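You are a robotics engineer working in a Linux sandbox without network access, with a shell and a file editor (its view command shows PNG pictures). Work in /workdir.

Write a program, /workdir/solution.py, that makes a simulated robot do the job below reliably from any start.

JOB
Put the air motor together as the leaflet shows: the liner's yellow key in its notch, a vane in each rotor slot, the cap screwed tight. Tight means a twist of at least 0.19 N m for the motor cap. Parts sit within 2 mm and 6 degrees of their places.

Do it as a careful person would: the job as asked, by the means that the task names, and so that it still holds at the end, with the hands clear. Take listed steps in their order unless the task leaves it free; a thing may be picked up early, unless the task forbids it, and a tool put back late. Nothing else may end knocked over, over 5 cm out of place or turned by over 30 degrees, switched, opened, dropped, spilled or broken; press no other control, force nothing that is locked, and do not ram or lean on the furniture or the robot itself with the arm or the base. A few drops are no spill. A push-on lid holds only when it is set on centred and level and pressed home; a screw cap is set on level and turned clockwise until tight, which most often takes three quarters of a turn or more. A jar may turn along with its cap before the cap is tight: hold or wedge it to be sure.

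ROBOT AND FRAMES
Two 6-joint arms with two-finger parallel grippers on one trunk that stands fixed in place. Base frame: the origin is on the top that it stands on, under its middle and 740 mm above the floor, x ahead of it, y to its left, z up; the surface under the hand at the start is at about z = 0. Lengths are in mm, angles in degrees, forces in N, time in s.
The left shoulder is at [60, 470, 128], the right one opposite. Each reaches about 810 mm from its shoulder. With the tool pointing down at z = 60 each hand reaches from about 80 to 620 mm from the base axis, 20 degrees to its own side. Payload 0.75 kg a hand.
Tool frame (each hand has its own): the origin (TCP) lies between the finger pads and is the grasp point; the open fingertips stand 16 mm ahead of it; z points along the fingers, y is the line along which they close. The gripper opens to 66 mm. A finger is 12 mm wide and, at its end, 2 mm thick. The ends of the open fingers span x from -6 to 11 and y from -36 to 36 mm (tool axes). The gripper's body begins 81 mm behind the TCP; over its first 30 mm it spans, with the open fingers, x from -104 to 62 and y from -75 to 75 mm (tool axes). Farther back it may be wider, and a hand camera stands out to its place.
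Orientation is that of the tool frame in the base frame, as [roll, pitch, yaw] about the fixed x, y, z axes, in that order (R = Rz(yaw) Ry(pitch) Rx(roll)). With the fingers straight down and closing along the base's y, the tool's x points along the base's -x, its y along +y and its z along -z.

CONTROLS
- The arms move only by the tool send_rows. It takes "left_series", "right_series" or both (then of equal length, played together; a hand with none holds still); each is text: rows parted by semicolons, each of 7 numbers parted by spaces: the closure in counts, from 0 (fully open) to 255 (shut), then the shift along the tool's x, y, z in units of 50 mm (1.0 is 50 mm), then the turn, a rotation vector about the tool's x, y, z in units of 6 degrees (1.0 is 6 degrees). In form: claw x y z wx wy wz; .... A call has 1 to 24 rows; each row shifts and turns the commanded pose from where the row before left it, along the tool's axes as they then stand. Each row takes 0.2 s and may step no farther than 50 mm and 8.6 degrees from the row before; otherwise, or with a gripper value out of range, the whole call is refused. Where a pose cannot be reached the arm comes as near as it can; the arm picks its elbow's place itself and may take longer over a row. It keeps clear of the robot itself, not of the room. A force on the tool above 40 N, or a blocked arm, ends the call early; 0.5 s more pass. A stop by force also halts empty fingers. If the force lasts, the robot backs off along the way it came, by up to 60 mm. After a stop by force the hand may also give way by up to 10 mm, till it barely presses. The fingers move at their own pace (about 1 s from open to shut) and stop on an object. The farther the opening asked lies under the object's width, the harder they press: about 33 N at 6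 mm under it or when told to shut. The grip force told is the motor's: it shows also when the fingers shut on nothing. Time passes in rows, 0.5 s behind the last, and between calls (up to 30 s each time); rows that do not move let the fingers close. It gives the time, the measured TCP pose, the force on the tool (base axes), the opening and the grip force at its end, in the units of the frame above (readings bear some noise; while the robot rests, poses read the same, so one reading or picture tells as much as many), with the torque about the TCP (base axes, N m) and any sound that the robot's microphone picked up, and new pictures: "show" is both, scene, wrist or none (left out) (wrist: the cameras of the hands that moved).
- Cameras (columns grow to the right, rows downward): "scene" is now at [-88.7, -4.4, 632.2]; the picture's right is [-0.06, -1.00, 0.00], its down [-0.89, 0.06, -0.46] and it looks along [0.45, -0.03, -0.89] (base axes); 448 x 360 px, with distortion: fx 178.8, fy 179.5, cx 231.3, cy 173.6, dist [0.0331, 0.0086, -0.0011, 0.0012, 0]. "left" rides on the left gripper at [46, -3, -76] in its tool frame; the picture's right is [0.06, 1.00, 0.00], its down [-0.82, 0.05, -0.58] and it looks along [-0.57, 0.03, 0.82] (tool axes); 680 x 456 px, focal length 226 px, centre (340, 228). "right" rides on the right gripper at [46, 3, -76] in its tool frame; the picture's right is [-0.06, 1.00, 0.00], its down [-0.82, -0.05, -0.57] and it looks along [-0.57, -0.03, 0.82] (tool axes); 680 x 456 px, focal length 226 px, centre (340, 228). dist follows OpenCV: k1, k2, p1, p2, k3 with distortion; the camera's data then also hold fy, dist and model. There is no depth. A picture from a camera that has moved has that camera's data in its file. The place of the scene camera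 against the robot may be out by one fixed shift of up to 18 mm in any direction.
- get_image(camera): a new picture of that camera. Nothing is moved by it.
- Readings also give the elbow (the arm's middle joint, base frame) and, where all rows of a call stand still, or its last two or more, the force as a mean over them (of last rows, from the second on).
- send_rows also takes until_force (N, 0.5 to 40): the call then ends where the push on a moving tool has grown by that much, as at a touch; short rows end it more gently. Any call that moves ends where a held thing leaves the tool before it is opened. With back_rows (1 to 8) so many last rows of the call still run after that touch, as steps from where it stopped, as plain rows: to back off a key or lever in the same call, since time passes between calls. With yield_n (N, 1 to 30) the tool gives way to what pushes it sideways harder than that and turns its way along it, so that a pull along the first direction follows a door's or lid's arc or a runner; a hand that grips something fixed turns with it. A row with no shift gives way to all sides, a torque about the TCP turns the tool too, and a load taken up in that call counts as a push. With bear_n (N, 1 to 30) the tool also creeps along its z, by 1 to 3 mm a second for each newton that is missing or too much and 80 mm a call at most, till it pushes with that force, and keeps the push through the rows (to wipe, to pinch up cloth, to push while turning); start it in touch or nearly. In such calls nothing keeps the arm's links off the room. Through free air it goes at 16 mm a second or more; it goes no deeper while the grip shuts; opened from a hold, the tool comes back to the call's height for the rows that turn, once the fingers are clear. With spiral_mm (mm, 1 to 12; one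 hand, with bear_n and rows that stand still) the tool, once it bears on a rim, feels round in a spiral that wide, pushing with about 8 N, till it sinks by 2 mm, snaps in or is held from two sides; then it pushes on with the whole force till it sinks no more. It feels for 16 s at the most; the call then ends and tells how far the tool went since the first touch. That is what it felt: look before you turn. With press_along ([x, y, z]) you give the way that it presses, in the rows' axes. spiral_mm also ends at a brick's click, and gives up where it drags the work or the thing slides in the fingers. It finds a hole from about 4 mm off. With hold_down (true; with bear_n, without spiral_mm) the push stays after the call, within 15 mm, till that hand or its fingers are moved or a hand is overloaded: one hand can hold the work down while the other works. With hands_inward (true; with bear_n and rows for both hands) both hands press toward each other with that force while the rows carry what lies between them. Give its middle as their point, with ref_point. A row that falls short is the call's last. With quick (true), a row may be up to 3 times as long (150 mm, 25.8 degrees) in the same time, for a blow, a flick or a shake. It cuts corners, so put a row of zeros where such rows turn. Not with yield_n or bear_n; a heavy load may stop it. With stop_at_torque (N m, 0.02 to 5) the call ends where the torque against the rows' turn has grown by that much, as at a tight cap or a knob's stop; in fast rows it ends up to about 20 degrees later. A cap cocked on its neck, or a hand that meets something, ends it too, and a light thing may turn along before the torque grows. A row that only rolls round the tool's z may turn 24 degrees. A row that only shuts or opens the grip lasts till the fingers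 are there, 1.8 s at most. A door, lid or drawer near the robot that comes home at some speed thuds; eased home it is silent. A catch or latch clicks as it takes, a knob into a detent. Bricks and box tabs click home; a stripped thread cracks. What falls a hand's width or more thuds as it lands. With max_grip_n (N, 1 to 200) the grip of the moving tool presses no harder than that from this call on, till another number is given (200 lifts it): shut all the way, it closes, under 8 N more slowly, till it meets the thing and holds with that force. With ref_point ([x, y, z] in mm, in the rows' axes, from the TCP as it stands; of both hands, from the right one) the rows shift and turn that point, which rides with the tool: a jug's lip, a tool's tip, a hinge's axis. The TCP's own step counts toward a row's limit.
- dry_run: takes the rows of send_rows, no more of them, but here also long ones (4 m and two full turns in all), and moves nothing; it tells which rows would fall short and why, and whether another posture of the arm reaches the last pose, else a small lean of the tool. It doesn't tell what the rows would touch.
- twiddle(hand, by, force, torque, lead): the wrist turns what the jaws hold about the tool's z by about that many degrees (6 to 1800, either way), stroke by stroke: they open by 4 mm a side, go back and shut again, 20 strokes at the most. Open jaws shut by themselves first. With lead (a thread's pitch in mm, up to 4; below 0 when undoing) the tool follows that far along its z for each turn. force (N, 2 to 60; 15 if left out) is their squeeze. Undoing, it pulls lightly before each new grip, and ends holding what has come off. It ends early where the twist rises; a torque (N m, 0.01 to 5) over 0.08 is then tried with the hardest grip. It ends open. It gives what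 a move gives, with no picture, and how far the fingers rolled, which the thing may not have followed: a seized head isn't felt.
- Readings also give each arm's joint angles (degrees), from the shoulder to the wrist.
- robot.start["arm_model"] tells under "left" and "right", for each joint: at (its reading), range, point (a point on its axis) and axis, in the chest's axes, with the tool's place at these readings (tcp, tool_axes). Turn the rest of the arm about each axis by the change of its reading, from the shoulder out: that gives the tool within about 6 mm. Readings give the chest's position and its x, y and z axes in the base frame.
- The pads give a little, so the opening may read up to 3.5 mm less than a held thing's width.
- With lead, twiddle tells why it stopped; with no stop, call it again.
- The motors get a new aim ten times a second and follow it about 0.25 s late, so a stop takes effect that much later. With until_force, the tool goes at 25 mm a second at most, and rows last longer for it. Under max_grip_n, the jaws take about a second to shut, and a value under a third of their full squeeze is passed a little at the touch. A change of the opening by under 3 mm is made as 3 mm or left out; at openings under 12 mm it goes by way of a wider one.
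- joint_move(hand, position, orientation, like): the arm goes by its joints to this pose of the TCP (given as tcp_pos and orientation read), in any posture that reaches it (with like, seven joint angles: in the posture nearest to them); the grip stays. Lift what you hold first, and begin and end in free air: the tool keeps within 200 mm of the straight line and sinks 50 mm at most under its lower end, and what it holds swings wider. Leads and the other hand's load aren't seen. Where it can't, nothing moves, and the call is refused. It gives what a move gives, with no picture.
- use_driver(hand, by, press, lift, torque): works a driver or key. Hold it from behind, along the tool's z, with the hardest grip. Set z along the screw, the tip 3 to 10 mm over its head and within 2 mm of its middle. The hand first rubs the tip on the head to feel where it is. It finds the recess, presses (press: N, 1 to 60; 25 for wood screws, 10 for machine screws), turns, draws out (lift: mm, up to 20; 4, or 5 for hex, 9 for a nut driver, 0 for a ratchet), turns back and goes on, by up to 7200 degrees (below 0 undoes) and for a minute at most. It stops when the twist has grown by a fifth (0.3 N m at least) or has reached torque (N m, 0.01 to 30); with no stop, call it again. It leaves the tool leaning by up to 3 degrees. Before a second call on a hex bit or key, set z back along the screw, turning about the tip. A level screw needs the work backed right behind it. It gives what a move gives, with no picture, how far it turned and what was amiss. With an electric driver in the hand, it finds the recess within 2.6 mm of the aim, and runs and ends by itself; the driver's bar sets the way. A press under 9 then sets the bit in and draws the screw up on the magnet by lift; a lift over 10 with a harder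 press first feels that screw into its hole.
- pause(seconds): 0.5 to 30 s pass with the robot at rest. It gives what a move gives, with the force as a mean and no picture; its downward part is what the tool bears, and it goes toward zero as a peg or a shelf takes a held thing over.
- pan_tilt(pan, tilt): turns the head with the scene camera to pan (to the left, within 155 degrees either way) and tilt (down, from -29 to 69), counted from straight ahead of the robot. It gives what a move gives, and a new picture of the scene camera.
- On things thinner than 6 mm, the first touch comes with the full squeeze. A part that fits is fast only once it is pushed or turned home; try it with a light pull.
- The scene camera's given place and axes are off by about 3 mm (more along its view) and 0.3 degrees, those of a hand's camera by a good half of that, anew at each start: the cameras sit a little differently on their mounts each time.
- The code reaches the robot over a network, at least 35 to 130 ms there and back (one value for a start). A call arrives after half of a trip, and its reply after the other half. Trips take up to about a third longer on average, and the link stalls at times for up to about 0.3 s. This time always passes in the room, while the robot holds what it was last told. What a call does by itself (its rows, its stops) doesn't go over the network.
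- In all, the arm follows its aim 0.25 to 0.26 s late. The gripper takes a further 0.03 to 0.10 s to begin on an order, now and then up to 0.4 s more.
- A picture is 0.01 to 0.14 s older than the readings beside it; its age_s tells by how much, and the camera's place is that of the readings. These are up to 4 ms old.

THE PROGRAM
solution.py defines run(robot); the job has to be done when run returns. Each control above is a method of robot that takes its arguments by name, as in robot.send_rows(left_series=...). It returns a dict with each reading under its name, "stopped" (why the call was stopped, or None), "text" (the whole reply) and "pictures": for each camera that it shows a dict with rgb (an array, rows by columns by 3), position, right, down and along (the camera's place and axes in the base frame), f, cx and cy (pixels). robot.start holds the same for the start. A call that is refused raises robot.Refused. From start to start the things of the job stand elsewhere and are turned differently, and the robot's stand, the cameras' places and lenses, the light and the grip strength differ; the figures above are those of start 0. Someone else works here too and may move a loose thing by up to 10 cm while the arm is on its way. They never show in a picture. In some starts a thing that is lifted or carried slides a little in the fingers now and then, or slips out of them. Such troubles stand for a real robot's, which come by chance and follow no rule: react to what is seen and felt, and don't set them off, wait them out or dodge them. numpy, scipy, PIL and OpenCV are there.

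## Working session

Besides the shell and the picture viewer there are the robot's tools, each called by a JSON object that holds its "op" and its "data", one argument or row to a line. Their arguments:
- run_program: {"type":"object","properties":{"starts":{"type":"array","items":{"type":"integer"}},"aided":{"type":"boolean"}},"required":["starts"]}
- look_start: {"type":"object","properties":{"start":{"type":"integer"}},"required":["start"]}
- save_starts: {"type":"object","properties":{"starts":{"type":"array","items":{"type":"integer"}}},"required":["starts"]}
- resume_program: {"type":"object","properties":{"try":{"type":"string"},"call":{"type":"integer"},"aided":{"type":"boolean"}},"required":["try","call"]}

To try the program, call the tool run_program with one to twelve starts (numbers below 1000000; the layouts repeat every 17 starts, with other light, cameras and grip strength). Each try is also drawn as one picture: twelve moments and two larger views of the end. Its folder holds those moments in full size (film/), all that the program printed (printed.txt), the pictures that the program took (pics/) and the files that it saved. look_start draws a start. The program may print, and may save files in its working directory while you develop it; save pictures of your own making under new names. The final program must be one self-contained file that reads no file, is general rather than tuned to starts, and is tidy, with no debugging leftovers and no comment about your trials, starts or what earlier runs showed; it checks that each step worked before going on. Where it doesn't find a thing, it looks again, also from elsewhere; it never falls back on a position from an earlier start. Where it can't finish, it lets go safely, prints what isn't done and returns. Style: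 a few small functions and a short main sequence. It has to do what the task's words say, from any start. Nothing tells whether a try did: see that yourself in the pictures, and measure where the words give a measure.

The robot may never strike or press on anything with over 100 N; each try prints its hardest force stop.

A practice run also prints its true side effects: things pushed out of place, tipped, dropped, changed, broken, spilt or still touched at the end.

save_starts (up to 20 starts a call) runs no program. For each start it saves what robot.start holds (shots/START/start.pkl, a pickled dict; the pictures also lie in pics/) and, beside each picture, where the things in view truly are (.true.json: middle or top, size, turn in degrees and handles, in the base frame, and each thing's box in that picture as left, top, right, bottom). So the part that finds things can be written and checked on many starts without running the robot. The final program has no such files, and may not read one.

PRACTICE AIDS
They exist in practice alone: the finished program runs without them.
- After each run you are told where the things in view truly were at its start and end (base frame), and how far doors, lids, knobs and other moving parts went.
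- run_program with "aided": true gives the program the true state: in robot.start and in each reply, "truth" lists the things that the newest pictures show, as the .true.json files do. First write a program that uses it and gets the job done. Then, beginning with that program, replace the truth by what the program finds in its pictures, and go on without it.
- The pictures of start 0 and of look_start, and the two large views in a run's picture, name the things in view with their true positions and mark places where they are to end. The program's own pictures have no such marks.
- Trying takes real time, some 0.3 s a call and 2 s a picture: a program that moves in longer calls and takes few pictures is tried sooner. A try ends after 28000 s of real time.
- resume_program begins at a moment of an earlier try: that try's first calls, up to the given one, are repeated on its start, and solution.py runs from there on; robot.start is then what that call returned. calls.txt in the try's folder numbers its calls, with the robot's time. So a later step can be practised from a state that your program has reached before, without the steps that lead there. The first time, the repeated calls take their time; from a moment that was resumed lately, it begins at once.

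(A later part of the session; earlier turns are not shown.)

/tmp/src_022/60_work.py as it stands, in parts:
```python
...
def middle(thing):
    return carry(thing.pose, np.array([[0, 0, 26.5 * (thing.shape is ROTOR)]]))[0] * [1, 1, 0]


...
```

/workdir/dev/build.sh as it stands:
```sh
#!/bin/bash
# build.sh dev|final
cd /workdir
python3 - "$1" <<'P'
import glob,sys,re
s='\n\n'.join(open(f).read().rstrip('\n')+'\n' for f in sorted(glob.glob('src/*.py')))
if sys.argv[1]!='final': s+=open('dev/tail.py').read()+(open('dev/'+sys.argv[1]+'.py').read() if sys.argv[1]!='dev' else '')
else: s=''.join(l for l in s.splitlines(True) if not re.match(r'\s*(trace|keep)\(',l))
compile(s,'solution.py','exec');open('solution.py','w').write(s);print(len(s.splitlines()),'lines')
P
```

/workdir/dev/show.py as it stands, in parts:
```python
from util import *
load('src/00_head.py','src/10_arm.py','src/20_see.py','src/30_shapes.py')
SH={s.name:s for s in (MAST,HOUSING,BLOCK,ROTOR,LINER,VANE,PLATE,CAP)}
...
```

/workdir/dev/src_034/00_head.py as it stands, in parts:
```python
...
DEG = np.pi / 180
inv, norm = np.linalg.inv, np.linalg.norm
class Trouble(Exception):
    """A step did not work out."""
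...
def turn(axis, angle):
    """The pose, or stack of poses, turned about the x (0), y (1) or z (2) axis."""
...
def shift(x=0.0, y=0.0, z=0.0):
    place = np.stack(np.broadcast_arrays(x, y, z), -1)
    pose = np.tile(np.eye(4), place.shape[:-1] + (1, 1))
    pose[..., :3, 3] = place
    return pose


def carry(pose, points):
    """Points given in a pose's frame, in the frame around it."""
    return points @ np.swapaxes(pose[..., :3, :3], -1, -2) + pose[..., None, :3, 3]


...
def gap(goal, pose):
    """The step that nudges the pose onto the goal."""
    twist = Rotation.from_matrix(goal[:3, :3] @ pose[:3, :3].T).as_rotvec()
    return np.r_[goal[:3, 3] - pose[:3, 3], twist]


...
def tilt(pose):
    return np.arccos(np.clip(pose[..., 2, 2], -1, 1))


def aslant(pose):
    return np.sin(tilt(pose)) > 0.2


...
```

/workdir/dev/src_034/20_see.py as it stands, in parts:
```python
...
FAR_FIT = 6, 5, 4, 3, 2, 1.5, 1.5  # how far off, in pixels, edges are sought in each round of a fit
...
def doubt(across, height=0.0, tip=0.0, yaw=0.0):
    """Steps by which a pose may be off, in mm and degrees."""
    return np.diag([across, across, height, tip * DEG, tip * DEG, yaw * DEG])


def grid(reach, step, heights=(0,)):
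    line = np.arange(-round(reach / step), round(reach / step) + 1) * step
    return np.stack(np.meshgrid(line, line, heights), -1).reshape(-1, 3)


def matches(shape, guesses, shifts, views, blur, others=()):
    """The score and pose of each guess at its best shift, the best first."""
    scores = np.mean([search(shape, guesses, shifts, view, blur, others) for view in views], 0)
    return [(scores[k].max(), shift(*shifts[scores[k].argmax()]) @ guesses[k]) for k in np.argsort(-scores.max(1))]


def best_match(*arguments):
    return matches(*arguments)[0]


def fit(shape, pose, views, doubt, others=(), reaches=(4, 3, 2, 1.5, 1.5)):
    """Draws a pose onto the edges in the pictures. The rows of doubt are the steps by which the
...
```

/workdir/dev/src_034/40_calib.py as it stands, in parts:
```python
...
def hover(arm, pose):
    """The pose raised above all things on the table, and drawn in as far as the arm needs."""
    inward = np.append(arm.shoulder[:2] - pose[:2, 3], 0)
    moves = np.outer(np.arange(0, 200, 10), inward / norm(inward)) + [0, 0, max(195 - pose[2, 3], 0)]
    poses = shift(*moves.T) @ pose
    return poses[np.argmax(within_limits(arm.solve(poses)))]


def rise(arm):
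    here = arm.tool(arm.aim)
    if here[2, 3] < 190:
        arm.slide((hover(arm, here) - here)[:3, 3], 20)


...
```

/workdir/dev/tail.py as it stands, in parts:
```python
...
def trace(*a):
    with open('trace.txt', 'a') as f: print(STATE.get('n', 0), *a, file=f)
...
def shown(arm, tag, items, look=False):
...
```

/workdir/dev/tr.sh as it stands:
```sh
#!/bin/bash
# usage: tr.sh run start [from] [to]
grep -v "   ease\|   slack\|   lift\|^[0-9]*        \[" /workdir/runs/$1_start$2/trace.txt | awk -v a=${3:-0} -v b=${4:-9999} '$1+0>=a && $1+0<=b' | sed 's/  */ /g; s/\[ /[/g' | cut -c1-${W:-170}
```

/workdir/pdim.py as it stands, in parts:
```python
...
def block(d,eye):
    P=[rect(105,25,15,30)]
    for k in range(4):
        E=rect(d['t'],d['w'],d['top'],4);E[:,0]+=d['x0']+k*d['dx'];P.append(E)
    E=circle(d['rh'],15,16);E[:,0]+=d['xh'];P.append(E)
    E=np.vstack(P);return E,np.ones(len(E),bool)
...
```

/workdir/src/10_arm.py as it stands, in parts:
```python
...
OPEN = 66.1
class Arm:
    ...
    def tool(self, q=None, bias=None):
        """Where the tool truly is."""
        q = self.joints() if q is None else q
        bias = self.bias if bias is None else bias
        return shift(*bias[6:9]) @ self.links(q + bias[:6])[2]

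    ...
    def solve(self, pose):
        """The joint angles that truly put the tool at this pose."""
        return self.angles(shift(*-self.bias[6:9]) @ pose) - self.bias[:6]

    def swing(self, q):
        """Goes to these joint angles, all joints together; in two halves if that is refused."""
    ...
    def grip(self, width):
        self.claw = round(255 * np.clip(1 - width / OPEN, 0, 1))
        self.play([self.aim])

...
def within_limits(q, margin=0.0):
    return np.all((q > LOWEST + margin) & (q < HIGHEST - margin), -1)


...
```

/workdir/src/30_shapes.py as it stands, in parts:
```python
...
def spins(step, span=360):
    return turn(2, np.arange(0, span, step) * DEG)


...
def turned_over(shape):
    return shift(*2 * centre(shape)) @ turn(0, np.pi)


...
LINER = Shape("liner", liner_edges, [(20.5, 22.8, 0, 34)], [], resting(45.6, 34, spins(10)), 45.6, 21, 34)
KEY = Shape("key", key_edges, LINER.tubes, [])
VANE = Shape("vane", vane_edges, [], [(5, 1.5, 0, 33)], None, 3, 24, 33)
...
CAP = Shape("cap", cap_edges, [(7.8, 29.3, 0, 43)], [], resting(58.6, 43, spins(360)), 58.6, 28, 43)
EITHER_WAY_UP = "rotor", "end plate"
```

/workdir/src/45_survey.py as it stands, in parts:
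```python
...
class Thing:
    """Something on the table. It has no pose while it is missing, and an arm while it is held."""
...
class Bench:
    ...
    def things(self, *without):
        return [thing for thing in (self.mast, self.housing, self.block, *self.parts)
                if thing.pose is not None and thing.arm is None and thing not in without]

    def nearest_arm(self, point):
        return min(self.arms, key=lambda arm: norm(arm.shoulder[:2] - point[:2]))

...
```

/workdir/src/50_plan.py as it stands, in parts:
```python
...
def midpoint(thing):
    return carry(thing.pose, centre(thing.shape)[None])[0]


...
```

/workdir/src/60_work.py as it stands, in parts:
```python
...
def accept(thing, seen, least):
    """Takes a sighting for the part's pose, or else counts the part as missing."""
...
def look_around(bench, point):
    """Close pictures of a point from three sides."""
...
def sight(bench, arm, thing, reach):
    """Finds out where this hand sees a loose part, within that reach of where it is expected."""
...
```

```bash
cd /workdir && python3 dev/sum.py 037 | cut -c1-140 | grep -v "slip\|gates"; W=190 dev/tr.sh 037 187 215 420 | grep -v "around\|^[0-9]* \[" ; W=190 dev/tr.sh 037 186 150 215;  W=190 dev/tr.sh 037 188 640 720
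```

```text
== 037_start180 964 end 809 robot 731 | insp r0.70 l0.82 l0.80 p0.92 c0.94 
  done r0.74/0.0 l0.61/-0.5 v0.81/5.0 v0.66/-1.5 v0.65/11.0 v0.78/0.0 p0.96/-1.0 c0.58/5.5 c0.85/0.5
  low 765:housing 0.41, 775:housing 0.44, 813:sight cap 0.44, 821:sight cap 0.48, 840:housing 0.21
   129 WIGGLE T[243, 1, 89] y-30 t6
   132 TROUBLE the rotor does not go in
   266 WIGGLE T[243, -5, 110] y-91 t6
   275 TROUBLE the liner does not go in
   298 TROUBLE the liner can't be put down as it is held
   511 WIGGLE T[248, 9, 111] y-106 t0 T[115, 258, 8] y-99 t0
   707 WIGGLE T[244, 4, 110] y-151 t3
   833 TROUBLE the cap did not sit right
   955 tight stroke 1080 [0.05 0.02 0.2  0.24 0.32 0.4 ]
== 037_start183 835 end 730 robot 663 | insp r0.90 l0.88 l0.88 p0.93 c0.96 
  done r0.7/0.0 l0.71/-0.5 v0.68/-2.0 v0.58/1.5 v0.78/2.5 v0.75/-2.0 p0.96/1.0 c0.66/-0.5
   106 WIGGLE T[345, 44, 89] y72 t6
   186 WIGGLE T[346, 51, 89] y-91 t15
   189 TROUBLE the liner does not go in
   207 TROUBLE the liner can't be put down as it is held
   363 WIGGLE T[349, 62, 112] y-114 t1 T[295, 229, 8] y-102 t0
   421 WIGGLE T[333, 55, 112] y-15 t3 T[296, 229, 8] y-102 t0
   607 WIGGLE T[341, 53, 110] y97 t1
   610 TROUBLE the end plate does not go in
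   825 tight stroke 1085 [0.12 0.05 0.23 0.26 0.35 0.41]
== 037_start185 885 end 777 robot 689 | insp r0.67 r0.68 l0.95 l0.94 p0.91 c0.89 
  done r0.78/-1.5 l0.67/-1.0 v0.68/3.5 v0.74/0.5 v0.74/-1.5 v0.8/-1.0 p0.54/-1.0 c0.39/1.5
  low 565:rotor 0.02
   110 WIGGLE T[247, -94, 89] y160 t2
   117 TROUBLE the rotor does not go in
   129 TROUBLE the rotor can't be put down as it is held
   288 WIGGLE T[243, -100, 91] y-91 t11
   293 TROUBLE the liner does not go in
   304 TROUBLE the liner can't be put down as it is held
   876 tight stroke 1095 [0.02 0.24 0.3  0.28 0.37 0.43]
== 037_start186 874 end 760 robot 670 | insp r0.72 r0.70 r0.67 l0.87 p0.87 c0.93 
  done r0.81/-0.5 l0.63/-2.0 v0.71/0.0 v0.75/-0.5 v0.68/-1.5 v0.64/-1.0 p0.95/-1.5 c0.57/4.0
  low 178:held rotor 0.19, 748:housing 0.29
   171 TROUBLE the rotor can't be made out in the fingers
   178 TROUBLE the rotor can't be made out in the fingers
   344 WIGGLE T[294, -102, 112] y-91 t2
   663 WIGGLE T[291, -97, 110] y-74 t1
   666 TROUBLE the end plate does not go in
   865 tight stroke 1090 [0.03 0.09 0.32 0.29 0.69 0.6 ]
== 037_start187 996 end 838 robot 748 | insp r0.81 l0.80 l0.38 l0.41 l0.42 p0.94 p0.93 c0.92 
  done r0.78/-0.5 l0.67/1.5 v0.7/-1.0 v0.73/0.0 v0.81/-0.5 v0.73/-0.5 p0.94/1.0 c0.54/4.5
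  low 290:sight liner 0.45, 298:sight liner 0.35, 346:sight liner 0.43, 354:sight liner 0.33, 401:sight liner 0.4, 409:sight liner 0.39, 719
   110 WIGGLE T[342, -49, 89] y169 t6
   113 TROUBLE the rotor does not go in
   223 WIGGLE T[341, -54, 110] y-91 t6
   230 TROUBLE the liner can't be made out in the fingers
   245 TROUBLE the liner can't be made out in the fingers
   298 TROUBLE the liner is not where it was
   354 TROUBLE the liner is not where it was
   719 TROUBLE the end plate is not where it was
   986 tight stroke 1085 [0.06 0.03 0.05 0.1  0.31 0.48]
== 037_start188 788 end 701 robot 626 | insp r0.70 l0.91 p0.93 c0.94 
  done r0.54/-1.5 l0.74/1.5 v0.76/1.0 v0.79/-0.5 v0.74/-2.0 v0.69/3.0 p0.95/-2.0 c0.33/2.5
   118 WIGGLE T[345, 53, 89] y-94 t2
   121 TROUBLE the rotor does not go in
   209 REFUSED [-69.12 44.89 26.77 0.78 94.05 155.22] [-52.22 26.58 58.36 -11.16 94.48 -86.28]
   210 REFUSED [-69.12 44.89 26.77 0.78 94.05 155.22] [-60.67 35.74 42.56 -5.19 94.27 34.47]
   287 WIGGLE T[337, 54, 112] y-18 t1 T[258, 250, 8] y-79 t0
   290 TROUBLE the vane does not go in
   375 WIGGLE T[339, 41, 112] y-108 t2 T[258, 252, 8] y-79 t0
   681 TROUBLE the fingers did not get round the cap
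   779 tight stroke 1080 [0.06 0.1  0.18 0.22 0.32 0.38]
215 held liner 0.78 [-0.07 -0.05 0.04 0.21 -0.3 -0.14] w 45.6 T[341, -55, 114] y-90 t1
215 gate [0.71 0.8 0.53 0.74 -0.37 -0.31] q [56.52 24.29 73.84 -2.56 74.59 43.75]
223 WIGGLE T[341, -54, 110] y-91 t6
230 held liner 0.15 [-0.29 -0.25 1.9 -0.17 0.47 -0.45] w 45.6 T[333, -53, 99] y-88 t33
230 TROUBLE the liner can't be made out in the fingers
245 held liner 0.21 [7.51 -0.03 4.86 -0.14 2.57 -0.37] w 45.6 T[337, -72, 186] y-89 t30
245 TROUBLE the liner can't be made out in the fingers
272 in place [0.9 0.68 0.93 0.72]
285 inspect liner [0.37 0.38 0.34 0.27 0.21 0.22 0.24 0.38 0.21] [-141, -123, -177, -246, -288, -284, -295, -122, -330] [-0.3 5.13 4.18 -0.14 -0.14 -19.45] tilt 0 T[413, -96, 22] y13 t14
285 plan liner 1.08 right lean 10 q [41.41 35.33 73.59 14.81 69.57 -85.04]
290 sight liner 0.45 [2.17 0.05 -1.07 -0.01 0.06 -2.76] T[413, -96, 22] y13 t14
290 plan liner 0.73 right lean 10 q [41.26 35.44 73.6 14.81 69.03 -82.49]
298 sight liner 0.35 [-0.85 0.75 -0.5 -0.01 0.08 1.62] T[413, -96, 22] y13 t14
298 TROUBLE the liner is not where it was
328 still cap 0.95
328 still end plate 0.96
328 still vane block 0.96
328 pick_out liner 0.51 [411. -97. 0.] 90 0
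328 vanes [0.04 0.03 0.7 0.58 0.58 0.65]
341 inspect liner [0.41 0.41 0.41 0.36 0.25 0.4 0.25 0.4 0.22] [-96, -96, -90, -151, -262, -101, -270, -104, -314] [-0.23 1.81 1.99 0.12 0.1 4.98] tilt 0 T[413, -96, 22] y13 t14
341 plan liner 2.09 right lean 10 q [41.42 35.29 73.65 14.85 69.53 -85.46]
346 sight liner 0.43 [2.35 -0.04 -0.74 -0.02 0.05 -2.77] T[413, -96, 22] y13 t14
346 plan liner 1.73 right lean 10 q [41.26 35.4 73.62 14.83 69.05 -82.89]
354 sight liner 0.33 [-0.89 0.73 -0.72 -0.05 0.09 0.72] T[413, -96, 22] y13 t14
354 TROUBLE the liner is not where it was
383 still cap 0.95
383 still end plate 0.97
383 still vane block 0.95
383 pick_out liner 0.39 [414. -101. 34.] 80 180
383 vanes [0.06 0.05 0.66 0.55 0.51 0.63]
396 inspect liner [0.41 0.4 0.34 0.25 0.42 0.19 0.22 0.33 0.22] [-95, -103, -169, -266, -87, -322, -314, -172, -306] [-3.71 5.65 -31.49 -5.44 -179.83 -0.2 ] tilt 0 T[413, -96, 22] y13 t14
396 plan liner 2.36 right lean 10 q [41.71 38.93 66.97 13.68 77.79 -115.43]
401 sight liner 0.4 [3.16 0.12 -0.51 0.12 0.01 -2.54] T[413, -96, 22] y13 t14
401 plan liner 2.19 right lean 10 q [41.38 39.1 66.75 13.94 77.39 -113.33]
409 sight liner 0.39 [-1.05 0.32 0.89 0.14 -0.01 2.73] T[413, -96, 22] y13 t14
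409 above [-0.3 0.09 1.93 0.53 -0.42 2.46]
415 grip 46.2 20.0 [-0.51 0.1 -1.47 -0.64 0.28 -2.93]
152 sight rotor 0.78 [-0.22 0. 0.02 -0.09 -0.12 -0.01] T[121, -223, 17] y2 t90
152 above [-1.18 0.42 -0.75 -0.76 -0.37 0.17]
161 grip 33.4 32.4 [2.13 0.23 0.29 0.77 0.26 -0.11]
171 held rotor 0.26 [-0.13 0.27 13.26 0.3 12.3 0.14] w 33.4 T[123, -223, 40] y3 t89
171 TROUBLE the rotor can't be made out in the fingers
178 held rotor 0.19 [-0.32 -0.22 0.62 -0.09 -0.81 -0.18] w 33.4 T[289, -100, 140] y-119 t3
178 TROUBLE the rotor can't be made out in the fingers
642 held cap 0.81 [0.02 -0.09 -0.04 0.07 0.03 -0.26] w 58.1 T[348, 50, 133] y86 t1
642 gate [0.53 0.13 -0.77 0.88 -0.4 -0.25] q [61.23 36.13 52.5 0.57 71.44 2.19]
665 housing 0.7 [-0.07 0.36 -0.16 -0. 0. 0.06]
665 done cap 0.33 height 2.5 T[348, 51, 95] y87 t6
667 screw left [-140. 140.] [-55.22 30.83 66.1 -3.04 81.56 -59.29]
681 TROUBLE the fingers did not get round the cap
697 screw left [-140. 140.] [-55.22 30.83 66.1 -3.04 81.56 -59.29]
```

```bash
cd /workdir && cat dev/insp.py; grep -n "def inspect" -A18 src/60_work.py | cut -c1-150
```

```text
# re-run all logged inspections offline with the present models
from show import *
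load('src/40_calib.py','src/45_survey.py','src/50_plan.py','src/60_work.py')
from multiprocessing import Pool
U=1;trace=lambda *a:None;shown=lambda *a,**k:''
KEYS={'rotor':'slotted','liner':'liner','end plate':'plate','cap':'cap'}
def one(d):
    run,s=d.split('/')[-1].split('_start');H,V=views(run,s);out=[]
    for i,v in enumerate(V):
        if v.name!='inspect': continue
        vs=[w for w in V[max(0,i-3):i] if w.name=='around'];sh,p=v.items[0]
        tr=[t for w in vs for t in w.truth if KEYS[sh.name] in t['name']]
        if not tr: continue
        t=Thing(sh,shift(3,-2)@p@turned_over(sh))
        class B:
            things=lambda *a:[Thing(*x) for x in v.things if x[0] is not sh]
            nearest_arm=lambda *a:0
        global look_around,trace
        look_around=lambda *a:vs;got=[];trace=lambda *a:got.append(a)
        try: inspect(B,t)
        except Trouble: out.append(f'{run}/{s} {v.n} {sh.name} LOST');continue
        ti=tilt(t.pose)/DEG;tt=tr[0]['tilt'];pr=np.array(got[0][3]);ok=abs(ti-tt)<8 or (sh is ROTOR and abs(180-ti-tt)<8)
        g=gap(t.pose,p);same=norm(g[:3])<1.5 and (norm((t.pose-p)[:3,2])<.07) and (sh is not LINER or norm(g[3:])<.06)
        if not ok or not same or tt>10 or '-v' in sys.argv: out.append(f'{run}/{s} {v.n} {sh.name} tilt {ti:.0f} true {tt} {"" if ok else "WRONG"} {"" if same else "differs"} {pr} {g[:3].round(1)} {(g[3:]/DEG).round()}')
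    return out,sum(v.name=='inspect' for v in V)
if __name__=='__main__':
    D=sorted(d for r in sys.argv[1:] for d in glob.glob(f'/workdir/runs/{r}_start*'));n=0
    for o,k in Pool(2).imap(one,D): n+=k;o and print(*o,sep='\n')
    print(n,'inspections')
59:def inspect(bench, thing):
60-    """Finds out how a loose part stands or lies."""
61-    shape, others, views = thing.shape, bench.things(thing), look_around(bench, midpoint(thing))
62-    if not views:
63-        return
64-    guesses = [thing.pose, *shift(*middle(thing)) @ shape.rests]
65-    guesses = [pose for _, pose in matches(shape, guesses, grid(24, 2), views, 2.0, others)[:6]]
66-    if shape.name not in EITHER_WAY_UP:
67-        guesses.append(guesses[0] @ turned_over(shape))
68-    if shape is LINER:
69-        guesses += [best_match(KEY, guess @ spins(3), grid(2, 1), views, 1.2, others)[1] for guess in guesses[::6]]
70-    fits = [fit(shape, guess, views, doubt(3, 1, 2 if aslant(guess) else 0.3, 10), others, FAR_FIT) for guess in guesses]
71-    seen = max(fits, key=lambda seen: seen.proof)
72-    trace('  inspect', shape.name, np.array([f.share for f in fits]), [int(f.proof) for f in fits], gap(seen.pose, thing.pose) * U, 'tilt', round(t
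73-    accept(thing, seen, 0.35)
74-
75-
76-def sight(bench, arm, thing, reach):
77-    """Finds out where this hand sees a loose part, within that reach of where it is expected."""
```

```bash
cd /workdir && python3 - <<'E'
def sub(f,a,b):
    s=open(f).read();assert s.count(a)==1,(f,a,s.count(a));open(f,'w').write(s.replace(a,b))
def between(f,a,b,new):
    s=open(f).read();i=s.index(a);j=s.index(b,i);open(f,'w').write(s[:i]+new+s[j:])
W='src/60_work.py'
between(W,'def inspect(','def sight(bench','''def likeliest(shape, guesses, shifts, views, others):
    """The best fit near any of these guesses, either way up, and wherever a liner's key points."""
    guesses = [pose for _, pose in matches(shape, guesses, shifts, views, 2.0, others)[:6]]
    if shape.name not in EITHER_WAY_UP:
        guesses.append(guesses[0] @ turned_over(shape))
    if shape is LINER:
        guesses += [best_match(KEY, guess @ spins(3), grid(2, 1), views, 1.2, others)[1] for guess in guesses[::6]]
    fits = [fit(shape, guess, views, doubt(3, 1, 2 if aslant(guess, 3) else 0.3, 10), others, FAR_FIT) for guess in guesses]
    trace('   fits', np.array([f.share for f in fits]), [int(f.proof) for f in fits])
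    return max(fits, key=lambda seen: seen.proof)


def inspect(bench, thing):
    """Finds out how a loose part stands, lies or leans on something."""
    shape, others, views = thing.shape, bench.things(thing), look_around(bench, midpoint(thing))
    if not views:
        return
    seen = likeliest(shape, [thing.pose, *shift(*middle(thing)) @ shape.rests], grid(24, 2), views, others)
    if seen.share < 0.6:
        pivot = shift(*midpoint(Thing(shape, seen.pose)))
        leaning = likeliest(shape, pivot @ LEANS @ inv(pivot) @ seen.pose, grid(10, 2, (0, 4, 8, 12)), views, others)
        seen = leaning if leaning.share > seen.share + 0.1 else seen
    trace('  inspect', shape.name, np.array([seen.share]), seen.proof, gap(seen.pose, thing.pose) * U, 'tilt', round(tilt(seen.pose) / DEG), shown(bench.nearest_arm(middle(thing)), 'inspect', [(shape, seen.pose)], look=True))
    accept(thing, seen, 0.35)


''')
sub('src/00_head.py','''def aslant(pose):
    return np.sin(tilt(pose)) > 0.2
''','''def aslant(pose, degrees=11.5):
    return np.sin(tilt(pose)) > np.sin(degrees * DEG)
''')
sub('src/30_shapes.py','''EITHER_WAY_UP =''','''LEANS = np.vstack([spins(30) @ turn(1, angle * DEG) @ inv(spins(30)) for angle in (7, 14, 21, 28)])
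EITHER_WAY_UP =''')
sub('dev/insp.py',"pr=np.array(got[0][3])","pr=[round(float(g[1].max()),2) for g in got[:-1]]")
E
python3 dev/insp.py 037 036 031
```

```text
031/119 131 end plate tilt 91 true 90   [0.83] [-0.  0.  0.] [135.  -0.  -2.]
031/119 202 end plate tilt 91 true 90  differs [0.95] [-8.5  4.9  0.2] [ -62. -111.  127.]
031/119 356 liner tilt 90 true 90   [0.53, 0.77] [0.  0.1 0. ] [ 0. -0. -0.]
031/119 451 cap tilt 90 true 90  differs [0.79] [ 21.9 -37.9   0.4] [   1.   -1. -180.]
031/119 522 cap tilt 180 true 180   [0.75] [-0. -0.  0.] [-0. -0. -0.]
031/119 556 rotor tilt 1 true 0  differs [0.75] [  0.4   0.2 -53.1] [152.  97.   1.]
031/119 623 rotor tilt 179 true 0  differs [0.78] [-0.3 -0.3 53. ] [-153.  -95.   -2.]
031/119 700 liner tilt 90 true 90   [0.75] [-0.  -0.1 -0. ] [-1.  0.  0.]
031/119 1151 cap tilt 180 true 180   [0.78] [-0.  0. -0.] [-0.  0. -0.]
031/119 1218 cap tilt 90 true 90   [0.79] [-0.  0.  0.] [ 0. -0. -0.]
031/119 1278 cap tilt 89 true 90   [0.87] [-0.  0.  0.] [-0.  0.  0.]
031/121 129 end plate tilt 90 true 90  differs [0.84] [-9.8  0.1 -0.1] [  1.   0. 180.]
031/121 217 liner tilt 90 true 90  differs [0.78] [-26.1  -5.5  -0.1] [ 19. 144. -47.]
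031/121 327 cap tilt 89 true 90   [0.91] [-0. -0. -0.] [-0. -0.  0.]
031/121 361 rotor tilt 180 true 0  differs [0.81] [-0.   0.1 53. ] [136. 117.  -0.]
031/121 450 liner tilt 91 true 90   [0.79] [ 0. -0.  0.] [1. 1. 0.]
031/121 519 liner tilt 90 true 90   [0.84] [ 0.  0. -0.] [ 0. -0. -0.]
031/124 131 end plate tilt 90 true 90  differs [0.77] [-8.6 -4.9  0. ] [  -0.   -0. -180.]
031/124 198 end plate tilt 90 true 90   [0.93] [ 0. -0.  0.] [ 0. -0. -0.]
031/124 358 liner tilt 83 true 98 WRONG  [0.77] [-0.1  0.1 -0.1] [ 1.  0. -0.]
031/124 530 cap tilt 90 true 90   [0.82] [-0. -0.  0.] [-0. -0. -0.]
031/124 564 rotor tilt 180 true 0  differs [0.78] [ 0.2 -0.1 53. ] [ -45. -174.    0.]
031/124 1027 cap tilt 90 true 90   [0.81] [0.2 0.1 0. ] [-0. -0.  0.]
031/127 134 end plate tilt 90 true 90  differs [0.98] [-5.1 -8.4  0. ] [-40.  24. 174.]
031/127 224 liner tilt 89 true 90   [0.82] [-0. -0.  0.] [-0. -0.  0.]
031/127 294 liner tilt 90 true 90   [0.74] [ 0. -0. -0.] [-0. -0. -0.]
031/127 358 liner tilt 180 true 180   [0.86] [ 0.  0. -0.] [-0. -0.  0.]
031/127 452 cap tilt 89 true 90   [0.9] [ 0.  0. -0.] [-0.  0.  0.]
031/127 527 cap tilt 180 true 180   [0.79] [-0. -0.  0.] [-0. -0. -0.]
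031/127 561 rotor tilt 0 true 0  differs [0.83] [  0.1   0.2 -53. ] [-179.  -17.   -0.]
031/127 626 liner tilt 180 true 180   [0.85] [ 0. -0. -0.] [-0.  0.  0.]
031/127 693 liner tilt 82 true 98 WRONG  [0.74] [ 0.   0.  -0.1] [ 0. -0.  0.]
031/127 761 liner tilt 180 true 180   [0.88] [-0.  0. -0.] [ 0. -0.  0.]
031/127 829 liner LOST
031/127 870 liner tilt 90 true 90   [0.83] [ 0. -0.  0.] [ 0.  0. -0.]
031/127 1235 end plate tilt 90 true 90  differs [0.98] [-5.1 -8.4  0.1] [   0.    0. -180.]
031/127 1352 cap tilt 180 true 180   [0.8] [ 0.  0. -0.] [-0. -0. -0.]
031/127 1425 cap tilt 89 true 90   [0.8] [-0. -0. -0.] [ 0. -0.  0.]
031/129 131 end plate tilt 90 true 90  differs [0.85] [-8.5 -4.9 -0.2] [ -0.  -0. 180.]
031/129 308 liner tilt 89 true 90   [0.8] [0. 0. 0.] [ 0. -0. -0.]
031/129 452 cap tilt 89 true 90   [0.73] [-0.   0.   0.1] [-78.  45.  -1.]
031/129 522 cap tilt 89 true 90   [0.89] [-0. -0. -0.] [-0.  0.  0.]
031/129 592 cap tilt 180 true 180   [0.77] [-0. -0. -0.] [-0. -0.  0.]
031/129 1233 cap tilt 180 true 180   [0.8] [-0. -0.  0.] [ 0. -0. -0.]
031/129 1307 cap tilt 90 true 90   [0.86] [ 0.  0. -0.] [ 66. -36.  -0.]
031/129 1377 cap tilt 90 true 90   [0.86] [ 0. -0.  0.] [0. 0. 0.]
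031/132 136 liner LOST
031/132 242 cap tilt 90 true 90   [0.82] [ 0.   0.  -0.1] [26. 15.  0.]
031/132 757 end plate tilt 90 true 90  differs [0.76] [-4.9 -8.7  0.1] [  -0.   -0. -180.]
031/132 824 end plate tilt 90 true 90   [0.92] [-0.   0.1  0. ] [-0.  0. -0.]
031/132 967 cap tilt 90 true 90   [0.78] [ 0.  0. -0.] [ 0. -0.  0.]
036/143 63 rotor tilt 180 true 0  differs [0.89] [ 0.  0. 53.] [-101. -149.    0.]
036/180 750 cap tilt 0 true 5  differs [0.45, 0.61] [ -0.1   0.  -43. ] [   0. -180.    0.]
036/180 771 cap tilt 0 true 5  differs [0.47, 0.54] [ -0.    0.  -42.9] [-180.    0.    0.]
036/180 810 cap tilt 175 true 5 WRONG differs [0.4, 0.62] [-0.  -1.  11.7] [  -0.    8. -179.]
036/180 831 cap tilt 6 true 5  differs [0.35, 0.63] [ -0.3   3.2 -30.8] [-174.   -1.    0.]
036/180 850 cap tilt 5 true 5  differs [0.47, 0.6] [ -0.2   3.  -31. ] [-175.   -1.    0.]
036/180 870 cap tilt 175 true 5 WRONG differs [0.4, 0.65] [-0.5 -0.8 11.7] [ 4. -2.  0.]
036/181 64 rotor tilt 180 true 0  differs [0.88] [-0.2 -0.2 53. ] [106. 146.   1.]
036/181 255 rotor tilt 90 true 90   [0.78] [-0.  0. -0.] [ 0.  0. -0.]
036/183 63 rotor tilt 180 true 0  differs [0.9] [ 0.  -0.1 53. ] [ -89. -156.   -0.]
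036/183 145 rotor tilt 89 true 27 WRONG differs [0.47, 0.5] [ -6.4 -25.6  17.4] [-28. 111. 113.]
036/184 63 rotor tilt 180 true 0  differs [0.87] [-0.1  0.  53. ] [-177.   33.   -0.]
036/184 108 rotor tilt 90 true 90   [0.77] [ 0.1 -0.3 -0.1] [-1. -0.  0.]
036/184 198 rotor tilt 90 true 90  differs [0.79] [52.  10.2 -0.1] [ -13.   66. -167.]
037/185 171 rotor tilt 180 true 0  differs [0.68] [-0.3 -0.2 53. ] [  8. 180.   1.]
037/186 63 rotor tilt 90 true 90   [0.72] [ 0. -0. -0.] [-0. -0. -0.]
037/186 139 rotor tilt 90 true 90  differs [0.7] [-2.7 52.8  0.2] [167.   9.  67.]
037/186 230 rotor tilt 90 true 90  differs [0.67] [-2.4 53.   0.2] [-167.   -7.  -67.]
037/187 285 liner tilt 14 true 14  differs [0.43, 0.68] [-4.9 -0.   2.2] [ 2. 14.  8.]
037/187 341 liner tilt 15 true 14  differs [0.43, 0.73] [-4.8 -0.1  2.1] [ 2. 15.  9.]
037/187 396 liner tilt 15 true 14  differs [0.4, 0.74] [-4.3 -0.   1.7] [ 2. 15.  7.]
159 inspections
```

```bash
cd /workdir && cat dev/sab.py; cat > dev/drop.py <<'E'


# ---- sabotage: each part is let fall once, from the carrying height, beside the housing or the vane block
_line_up, DROPPED = line_up, set()
RNG = np.random.default_rng()
def line_up(bench, thing):
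    if thing.shape is not VANE and id(thing) not in DROPPED:
        DROPPED.add(id(thing)); arm = thing.arm
        for _ in range(50):
            if RNG.random() < 0.7:
                a = RNG.uniform(0, 2 * np.pi); p = (bench.housing.pose @ [RNG.uniform(45, 70) * np.cos(a), RNG.uniform(55, 95) * np.sin(a), 0, 1])[:3]
            else: p = (bench.block.pose @ [RNG.choice([-1, 1]) * RNG.uniform(30, 45), RNG.uniform(-110, 110), 0, 1])[:3]
            here = arm.tool(arm.aim); goal = shift(*(p - here[:3, 3]) + [0, 0, RNG.uniform(150, 190)]) @ here
            if within_limits(arm.solve(goal)) and norm(p[:2]) > 130: break
        rise(arm); arm.swing(arm.solve(hover(arm, goal))); arm.swing(arm.solve(goal)); arm.grip(OPEN); arm.grip(0)
        trace('SABDROP', thing.shape.name, p, carry(inv(bench.housing.pose), p[None])[0], shown(arm, 'drop', [(thing.shape, thing.pose)], look=True))
        raise Trouble('SAB dropped')
    return _line_up(bench, thing)
E
dev/build.sh drop
```

```text
_calibrate = calibrate
def calibrate(bench):
    _calibrate(bench)
    rng = np.random.default_rng(int(bench.robot.start['pictures']['scene']['rgb'].sum()))
    for thing in (bench.plate, bench.liner, bench.cap):
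        try:
            trace('SAB', thing.shape.name, 90)
            find(bench, thing); tip(bench, thing, 90)
            if rng.random() < 0.65 and aslant(thing.pose):
                trace('SAB', thing.shape.name, 180)
                flip = turned_over(thing.shape); length = 2 * centre(thing.shape)[2]
                rests = tipped(0, length / 2, length, roomy_spots(bench, thing), spins(15))
                thing.pose = thing.pose @ flip
                if plan(bench, thing, thing.pose, lambda _: rests).effort > AWKWARD:
                    moves = stopovers(bench, thing, lambda _: rests)
                    take(bench, thing, lambda pose: moves @ pose)
                    set_down(bench, thing, best_goal(bench, thing, moves @ thing.taken_from))
                    inspect(bench, thing); thing.pose = thing.pose @ flip
                tip(bench, thing, 0)
        except Trouble as t:
            trace('TROUBLE SAB', t); withdraw(bench); put_back(bench, [thing])
    for thing in bench.parts: thing.pose = None; thing.misses = []
    trace('SAB over')
1462 lines
```

{"op": "run_program", "data": {
  "starts": [189,190,191,192,193,194],
  "aided": true
}}

```text
start 189: the program ran to its end; ended at 1710 s after 1448 calls; force stops 0; side effects: none; picture: runs/038_start189/film.png
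truly, at the start (base frame, mm): slotted rotor middle [443.0, -28.0, 27.0], turned -49.0 degrees; rotor vane middle [391.0, 138.0, 21.0], turned 29.0 degrees; rotor vane middle [409.0, 107.0, 21.0], turned 29.0 degrees; rotor vane middle [426.0, 75.0, 21.0], turned 29.0 degrees; rotor vane middle [444.0, 44.0, 21.0], turned 29.0 degrees; cylinder liner middle [172.0, -275.0, 17.0], turned 147.0 degrees; brass end plate middle [372.0, -284.0, 5.0], turned -154.0 degrees; motor cap middle [271.0, -120.0, 22.0], turned -136.0 degrees; vane block middle [401.0, 121.0, 8.0], turned -61.0 degrees; leaflet middle [635.0, -113.0, 133.0], turned -89.0 degrees
truly, at the end (base frame, mm): motor cap middle [295.0, 0.0, 89.0], turned -151.0 degrees; vane block middle [400.0, 124.0, 8.0], turned -61.0 degrees; notebook middle [625.0, 480.0, 7.0], turned -84.0 degrees; torch middle [665.0, -470.0, 22.0], turned -105.0 degrees
Trouble: SAB dropped.
Trouble: the right arm was stopped (right hand): the held thing left the tool; the commanded pose is now the measured one.
Trouble: SAB dropped.
Trouble: the end plate can't be put down as it is held.
Trouble: the right arm was stopped (right hand): the held thing left the tool; the commanded pose is now the measured one.
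Trouble: SAB dropped.
The air motor is together and its cap is tight.

start 190: the program ran to its end; ended at 474 s after 265 calls; force stops 0; side effects: none; picture: runs/038_start190/film.png
truly, at the start (base frame, mm): slotted rotor middle [165.0, 287.0, 27.0], turned -98.0 degrees; rotor vane middle [271.0, 230.0, 21.0], turned -4.0 degrees; rotor vane middle [268.0, 194.0, 21.0], turned -4.0 degrees; rotor vane middle [265.0, 158.0, 21.0], turned -4.0 degrees; cylinder liner middle [423.0, 28.0, 17.0], turned 101.0 degrees; brass end plate middle [424.0, -190.0, 5.0], turned 179.0 degrees; motor cap middle [132.0, -346.0, 22.0], turned 150.0 degrees; vane block middle [272.0, 246.0, 8.0], turned -94.0 degrees; torch middle [665.0, -470.0, 22.0], turned -105.0 degrees; leaflet middle [635.0, 95.0, 133.0], turned -86.0 degrees
truly, at the end (base frame, mm): slotted rotor middle [90.0, 325.0, 17.0], turned -81.0 degrees; rotor vane middle [266.0, 158.0, 21.0], turned -5.0 degrees; cylinder liner middle [423.0, 28.0, 17.0], turned 101.0 degrees; brass end plate middle [424.0, -190.0, 5.0], turned 179.0 degrees; motor cap middle [132.0, -346.0, 22.0], turned 150.0 degrees; vane block middle [275.0, 246.0, 8.0], turned -96.0 degrees; notebook middle [625.0, 480.0, 7.0], turned -84.0 degrees; torch middle [665.0, -470.0, 22.0], turned -105.0 degrees
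Trouble: SAB dropped.
Trouble: no hand can get at the rotor.
Trouble: no hand can get at the rotor.
Trouble: no hand can get at the rotor.
Trouble: no hand can get at the rotor.
Trouble: no hand can get at the rotor.
Trouble: no hand can get at the rotor.
Trouble: no hand can get at the rotor.
Not done: fit the rotor, fit the liner, fit the vane, fit the vane, fit the vane, fit the vane, fit the end plate, fit the cap, screw the cap tight, draw the hands back.

start 191: the program ran to its end; ended at 508 s after 308 calls; force stops 0; side effects: none; picture: runs/038_start191/film.png
truly, at the start (base frame, mm): slotted rotor middle [244.0, -9.0, 27.0], turned -23.0 degrees; rotor vane middle [283.0, 151.0, 21.0], turned -28.0 degrees; rotor vane middle [266.0, 119.0, 21.0], turned -28.0 degrees; rotor vane middle [249.0, 88.0, 21.0], turned -28.0 degrees; rotor vane middle [232.0, 56.0, 21.0], turned -28.0 degrees; cylinder liner middle [305.0, -244.0, 17.0], turned -145.0 degrees; brass end plate middle [372.0, -40.0, 5.0], turned 87.0 degrees; motor cap middle [85.0, -75.0, 22.0], turned 102.0 degrees; vane block middle [273.0, 133.0, 8.0], turned -118.0 degrees; leaflet middle [538.0, 8.0, 133.0], turned -84.0 degrees; notebook middle [525.0, 380.0, 7.0], turned -84.0 degrees
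truly, at the end (base frame, mm): slotted rotor middle [-120.0, 111.0, 17.0], turned -82.0 degrees; rotor vane middle [283.0, 151.0, 21.0], turned -28.0 degrees; rotor vane middle [266.0, 119.0, 21.0], turned -28.0 degrees; rotor vane middle [249.0, 88.0, 21.0], turned -28.0 degrees; rotor vane middle [232.0, 56.0, 21.0], turned -28.0 degrees; cylinder liner middle [305.0, -244.0, 17.0], turned -145.0 degrees; brass end plate middle [372.0, -40.0, 5.0], turned 87.0 degrees; motor cap middle [85.0, -75.0, 22.0], turned 102.0 degrees; notebook middle [525.0, 380.0, 7.0], turned -84.0 degrees; vane block middle [273.0, 133.0, 8.0], turned -118.0 degrees; torch middle [565.0, -570.0, 22.0], turned -105.0 degrees
Trouble: SAB dropped.
Trouble: no hand can get at the rotor.
Trouble: no hand can get at the rotor.
Trouble: no hand can get at the rotor.
Trouble: no hand can get at the rotor.
Trouble: no hand can get at the rotor.
Trouble: no hand can get at the rotor.
Trouble: no hand can get at the rotor.
Not done: fit the rotor, fit the liner, fit the vane, fit the vane, fit the vane, fit the vane, fit the end plate, fit the cap, screw the cap tight, draw the hands back.

start 192: the program ran to its end; ended at 472 s after 293 calls; force stops 0; side effects: none; picture: runs/038_start192/film.png
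truly, at the start (base frame, mm): slotted rotor middle [279.0, 244.0, 27.0], turned -103.0 degrees; cylinder liner middle [196.0, -361.0, 17.0], turned -84.0 degrees; brass end plate middle [179.0, -71.0, 5.0], turned -18.0 degrees; motor cap middle [30.0, 103.0, 22.0], turned 80.0 degrees; torch middle [565.0, -420.0, 22.0], turned -105.0 degrees; vane block middle [189.0, 235.0, 8.0], turned -76.0 degrees; notebook middle [525.0, 530.0, 7.0], turned -84.0 degrees; leaflet middle [499.0, 23.0, 133.0], turned -83.0 degrees; masking tape middle [565.0, -820.0, 13.0], turned -90.0 degrees
truly, at the end (base frame, mm): slotted rotor middle [182.0, 152.0, 17.0], turned 14.0 degrees; rotor vane middle [192.0, 258.0, 21.0], turned 19.0 degrees; rotor vane middle [203.0, 224.0, 21.0], turned 19.0 degrees; rotor vane middle [215.0, 190.0, 21.0], turned 19.0 degrees; rotor vane middle [226.0, 155.0, 21.0], turned 19.0 degrees; cylinder liner middle [196.0, -361.0, 17.0], turned -84.0 degrees; brass end plate middle [179.0, -71.0, 5.0], turned -18.0 degrees; motor cap middle [30.0, 103.0, 22.0], turned 80.0 degrees; vane block middle [198.0, 239.0, 8.0], turned -71.0 degrees; torch middle [565.0, -420.0, 22.0], turned -105.0 degrees; notebook middle [525.0, 530.0, 7.0], turned -84.0 degrees
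Trouble: SAB dropped.
Trouble: no hand can get at the rotor.
Trouble: no hand can get at the rotor.
Trouble: no hand can get at the rotor.
Trouble: no hand can get at the rotor.
Trouble: no hand can get at the rotor.
Trouble: no hand can get at the rotor.
Trouble: no hand can get at the rotor.
Not done: fit the rotor, fit the liner, fit the vane, fit the vane, fit the vane, fit the vane, fit the end plate, fit the cap, screw the cap tight, draw the hands back.

start 193: the program ran to its end; ended at 310 s after 239 calls; force stops 0; side effects: none; picture: runs/038_start193/film.png
truly, at the start (base frame, mm): slotted rotor middle [199.0, 95.0, 27.0], turned 108.0 degrees; rotor vane middle [293.0, 258.0, 21.0], turned 34.0 degrees; rotor vane middle [313.0, 228.0, 21.0], turned 34.0 degrees; rotor vane middle [333.0, 198.0, 21.0], turned 34.0 degrees; rotor vane middle [353.0, 168.0, 21.0], turned 34.0 degrees; cylinder liner middle [276.0, 62.0, 17.0], turned 50.0 degrees; brass end plate middle [173.0, -191.0, 5.0], turned 0.0 degrees; motor cap middle [185.0, -286.0, 22.0], turned 93.0 degrees; leaflet middle [503.0, -124.0, 133.0], turned -93.0 degrees; vane block middle [305.0, 241.0, 8.0], turned -56.0 degrees
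truly, at the end (base frame, mm): slotted rotor middle [299.0, 22.0, 37.0], turned 109.0 degrees; rotor vane middle [293.0, 258.0, 21.0], turned 34.0 degrees; rotor vane middle [313.0, 228.0, 21.0], turned 34.0 degrees; rotor vane middle [333.0, 198.0, 21.0], turned 34.0 degrees; rotor vane middle [353.0, 168.0, 21.0], turned 34.0 degrees; cylinder liner middle [276.0, 62.0, 17.0], turned 50.0 degrees; brass end plate middle [173.0, -191.0, 5.0], turned 0.0 degrees; motor cap middle [185.0, -286.0, 22.0], turned 93.0 degrees; vane block middle [305.0, 241.0, 8.0], turned -56.0 degrees; leaflet middle [503.0, -124.0, 133.0], turned -93.0 degrees; notebook middle [625.0, 430.0, 7.0], turned -84.0 degrees; torch middle [665.0, -520.0, 22.0], turned -105.0 degrees
Trouble: SAB dropped.
Trouble: the rotor was not found.
Trouble: the rotor was not found.
Trouble: the rotor was not found.
Trouble: the rotor was not found.
Trouble: the rotor was not found.
Trouble: the rotor was not found.
Trouble: the rotor was not found.
Not done: fit the rotor, fit the liner, fit the vane, fit the vane, fit the vane, fit the vane, fit the end plate, fit the cap, screw the cap tight, draw the hands back.

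start 194: the program ran to its end; ended at 566 s after 433 calls; force stops 0; side effects: motor liner on the floor; picture: runs/038_start194/film.png
truly, at the start (base frame, mm): slotted rotor middle [404.0, 225.0, 27.0], turned 55.0 degrees; rotor vane middle [233.0, 177.0, 21.0], turned 9.0 degrees; rotor vane middle [239.0, 142.0, 21.0], turned 9.0 degrees; rotor vane middle [245.0, 106.0, 21.0], turned 9.0 degrees; rotor vane middle [250.0, 70.0, 21.0], turned 9.0 degrees; cylinder liner middle [384.0, -173.0, 17.0], turned 119.0 degrees; brass end plate middle [306.0, -349.0, 5.0], turned 13.0 degrees; motor cap middle [264.0, -50.0, 22.0], turned -98.0 degrees; vane block middle [237.0, 157.0, 8.0], turned -81.0 degrees; leaflet middle [623.0, -127.0, 133.0], turned -73.0 degrees
truly, at the end (base frame, mm): slotted rotor middle [345.0, -50.0, 79.0], turned 81.0 degrees; rotor vane middle [200.0, 171.0, 21.0], turned 26.0 degrees; rotor vane middle [216.0, 138.0, 21.0], turned 25.0 degrees; brass end plate middle [306.0, -349.0, 5.0], turned 13.0 degrees; motor cap middle [264.0, -50.0, 22.0], turned -98.0 degrees; vane block middle [209.0, 152.0, 8.0], turned -64.0 degrees
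Trouble: SAB dropped.
Trouble: SAB dropped.
Trouble: the liner was not found.
Trouble: the liner is not where it was.
Trouble: the liner was not found.
Trouble: the liner was not found.
Trouble: the liner is not where it was.
Trouble: the liner was not found.
Trouble: the liner was not found.
Not done: fit the liner, fit the vane, fit the vane, fit the vane, fit the vane, fit the end plate, fit the cap, screw the cap tight, draw the hands back.
```

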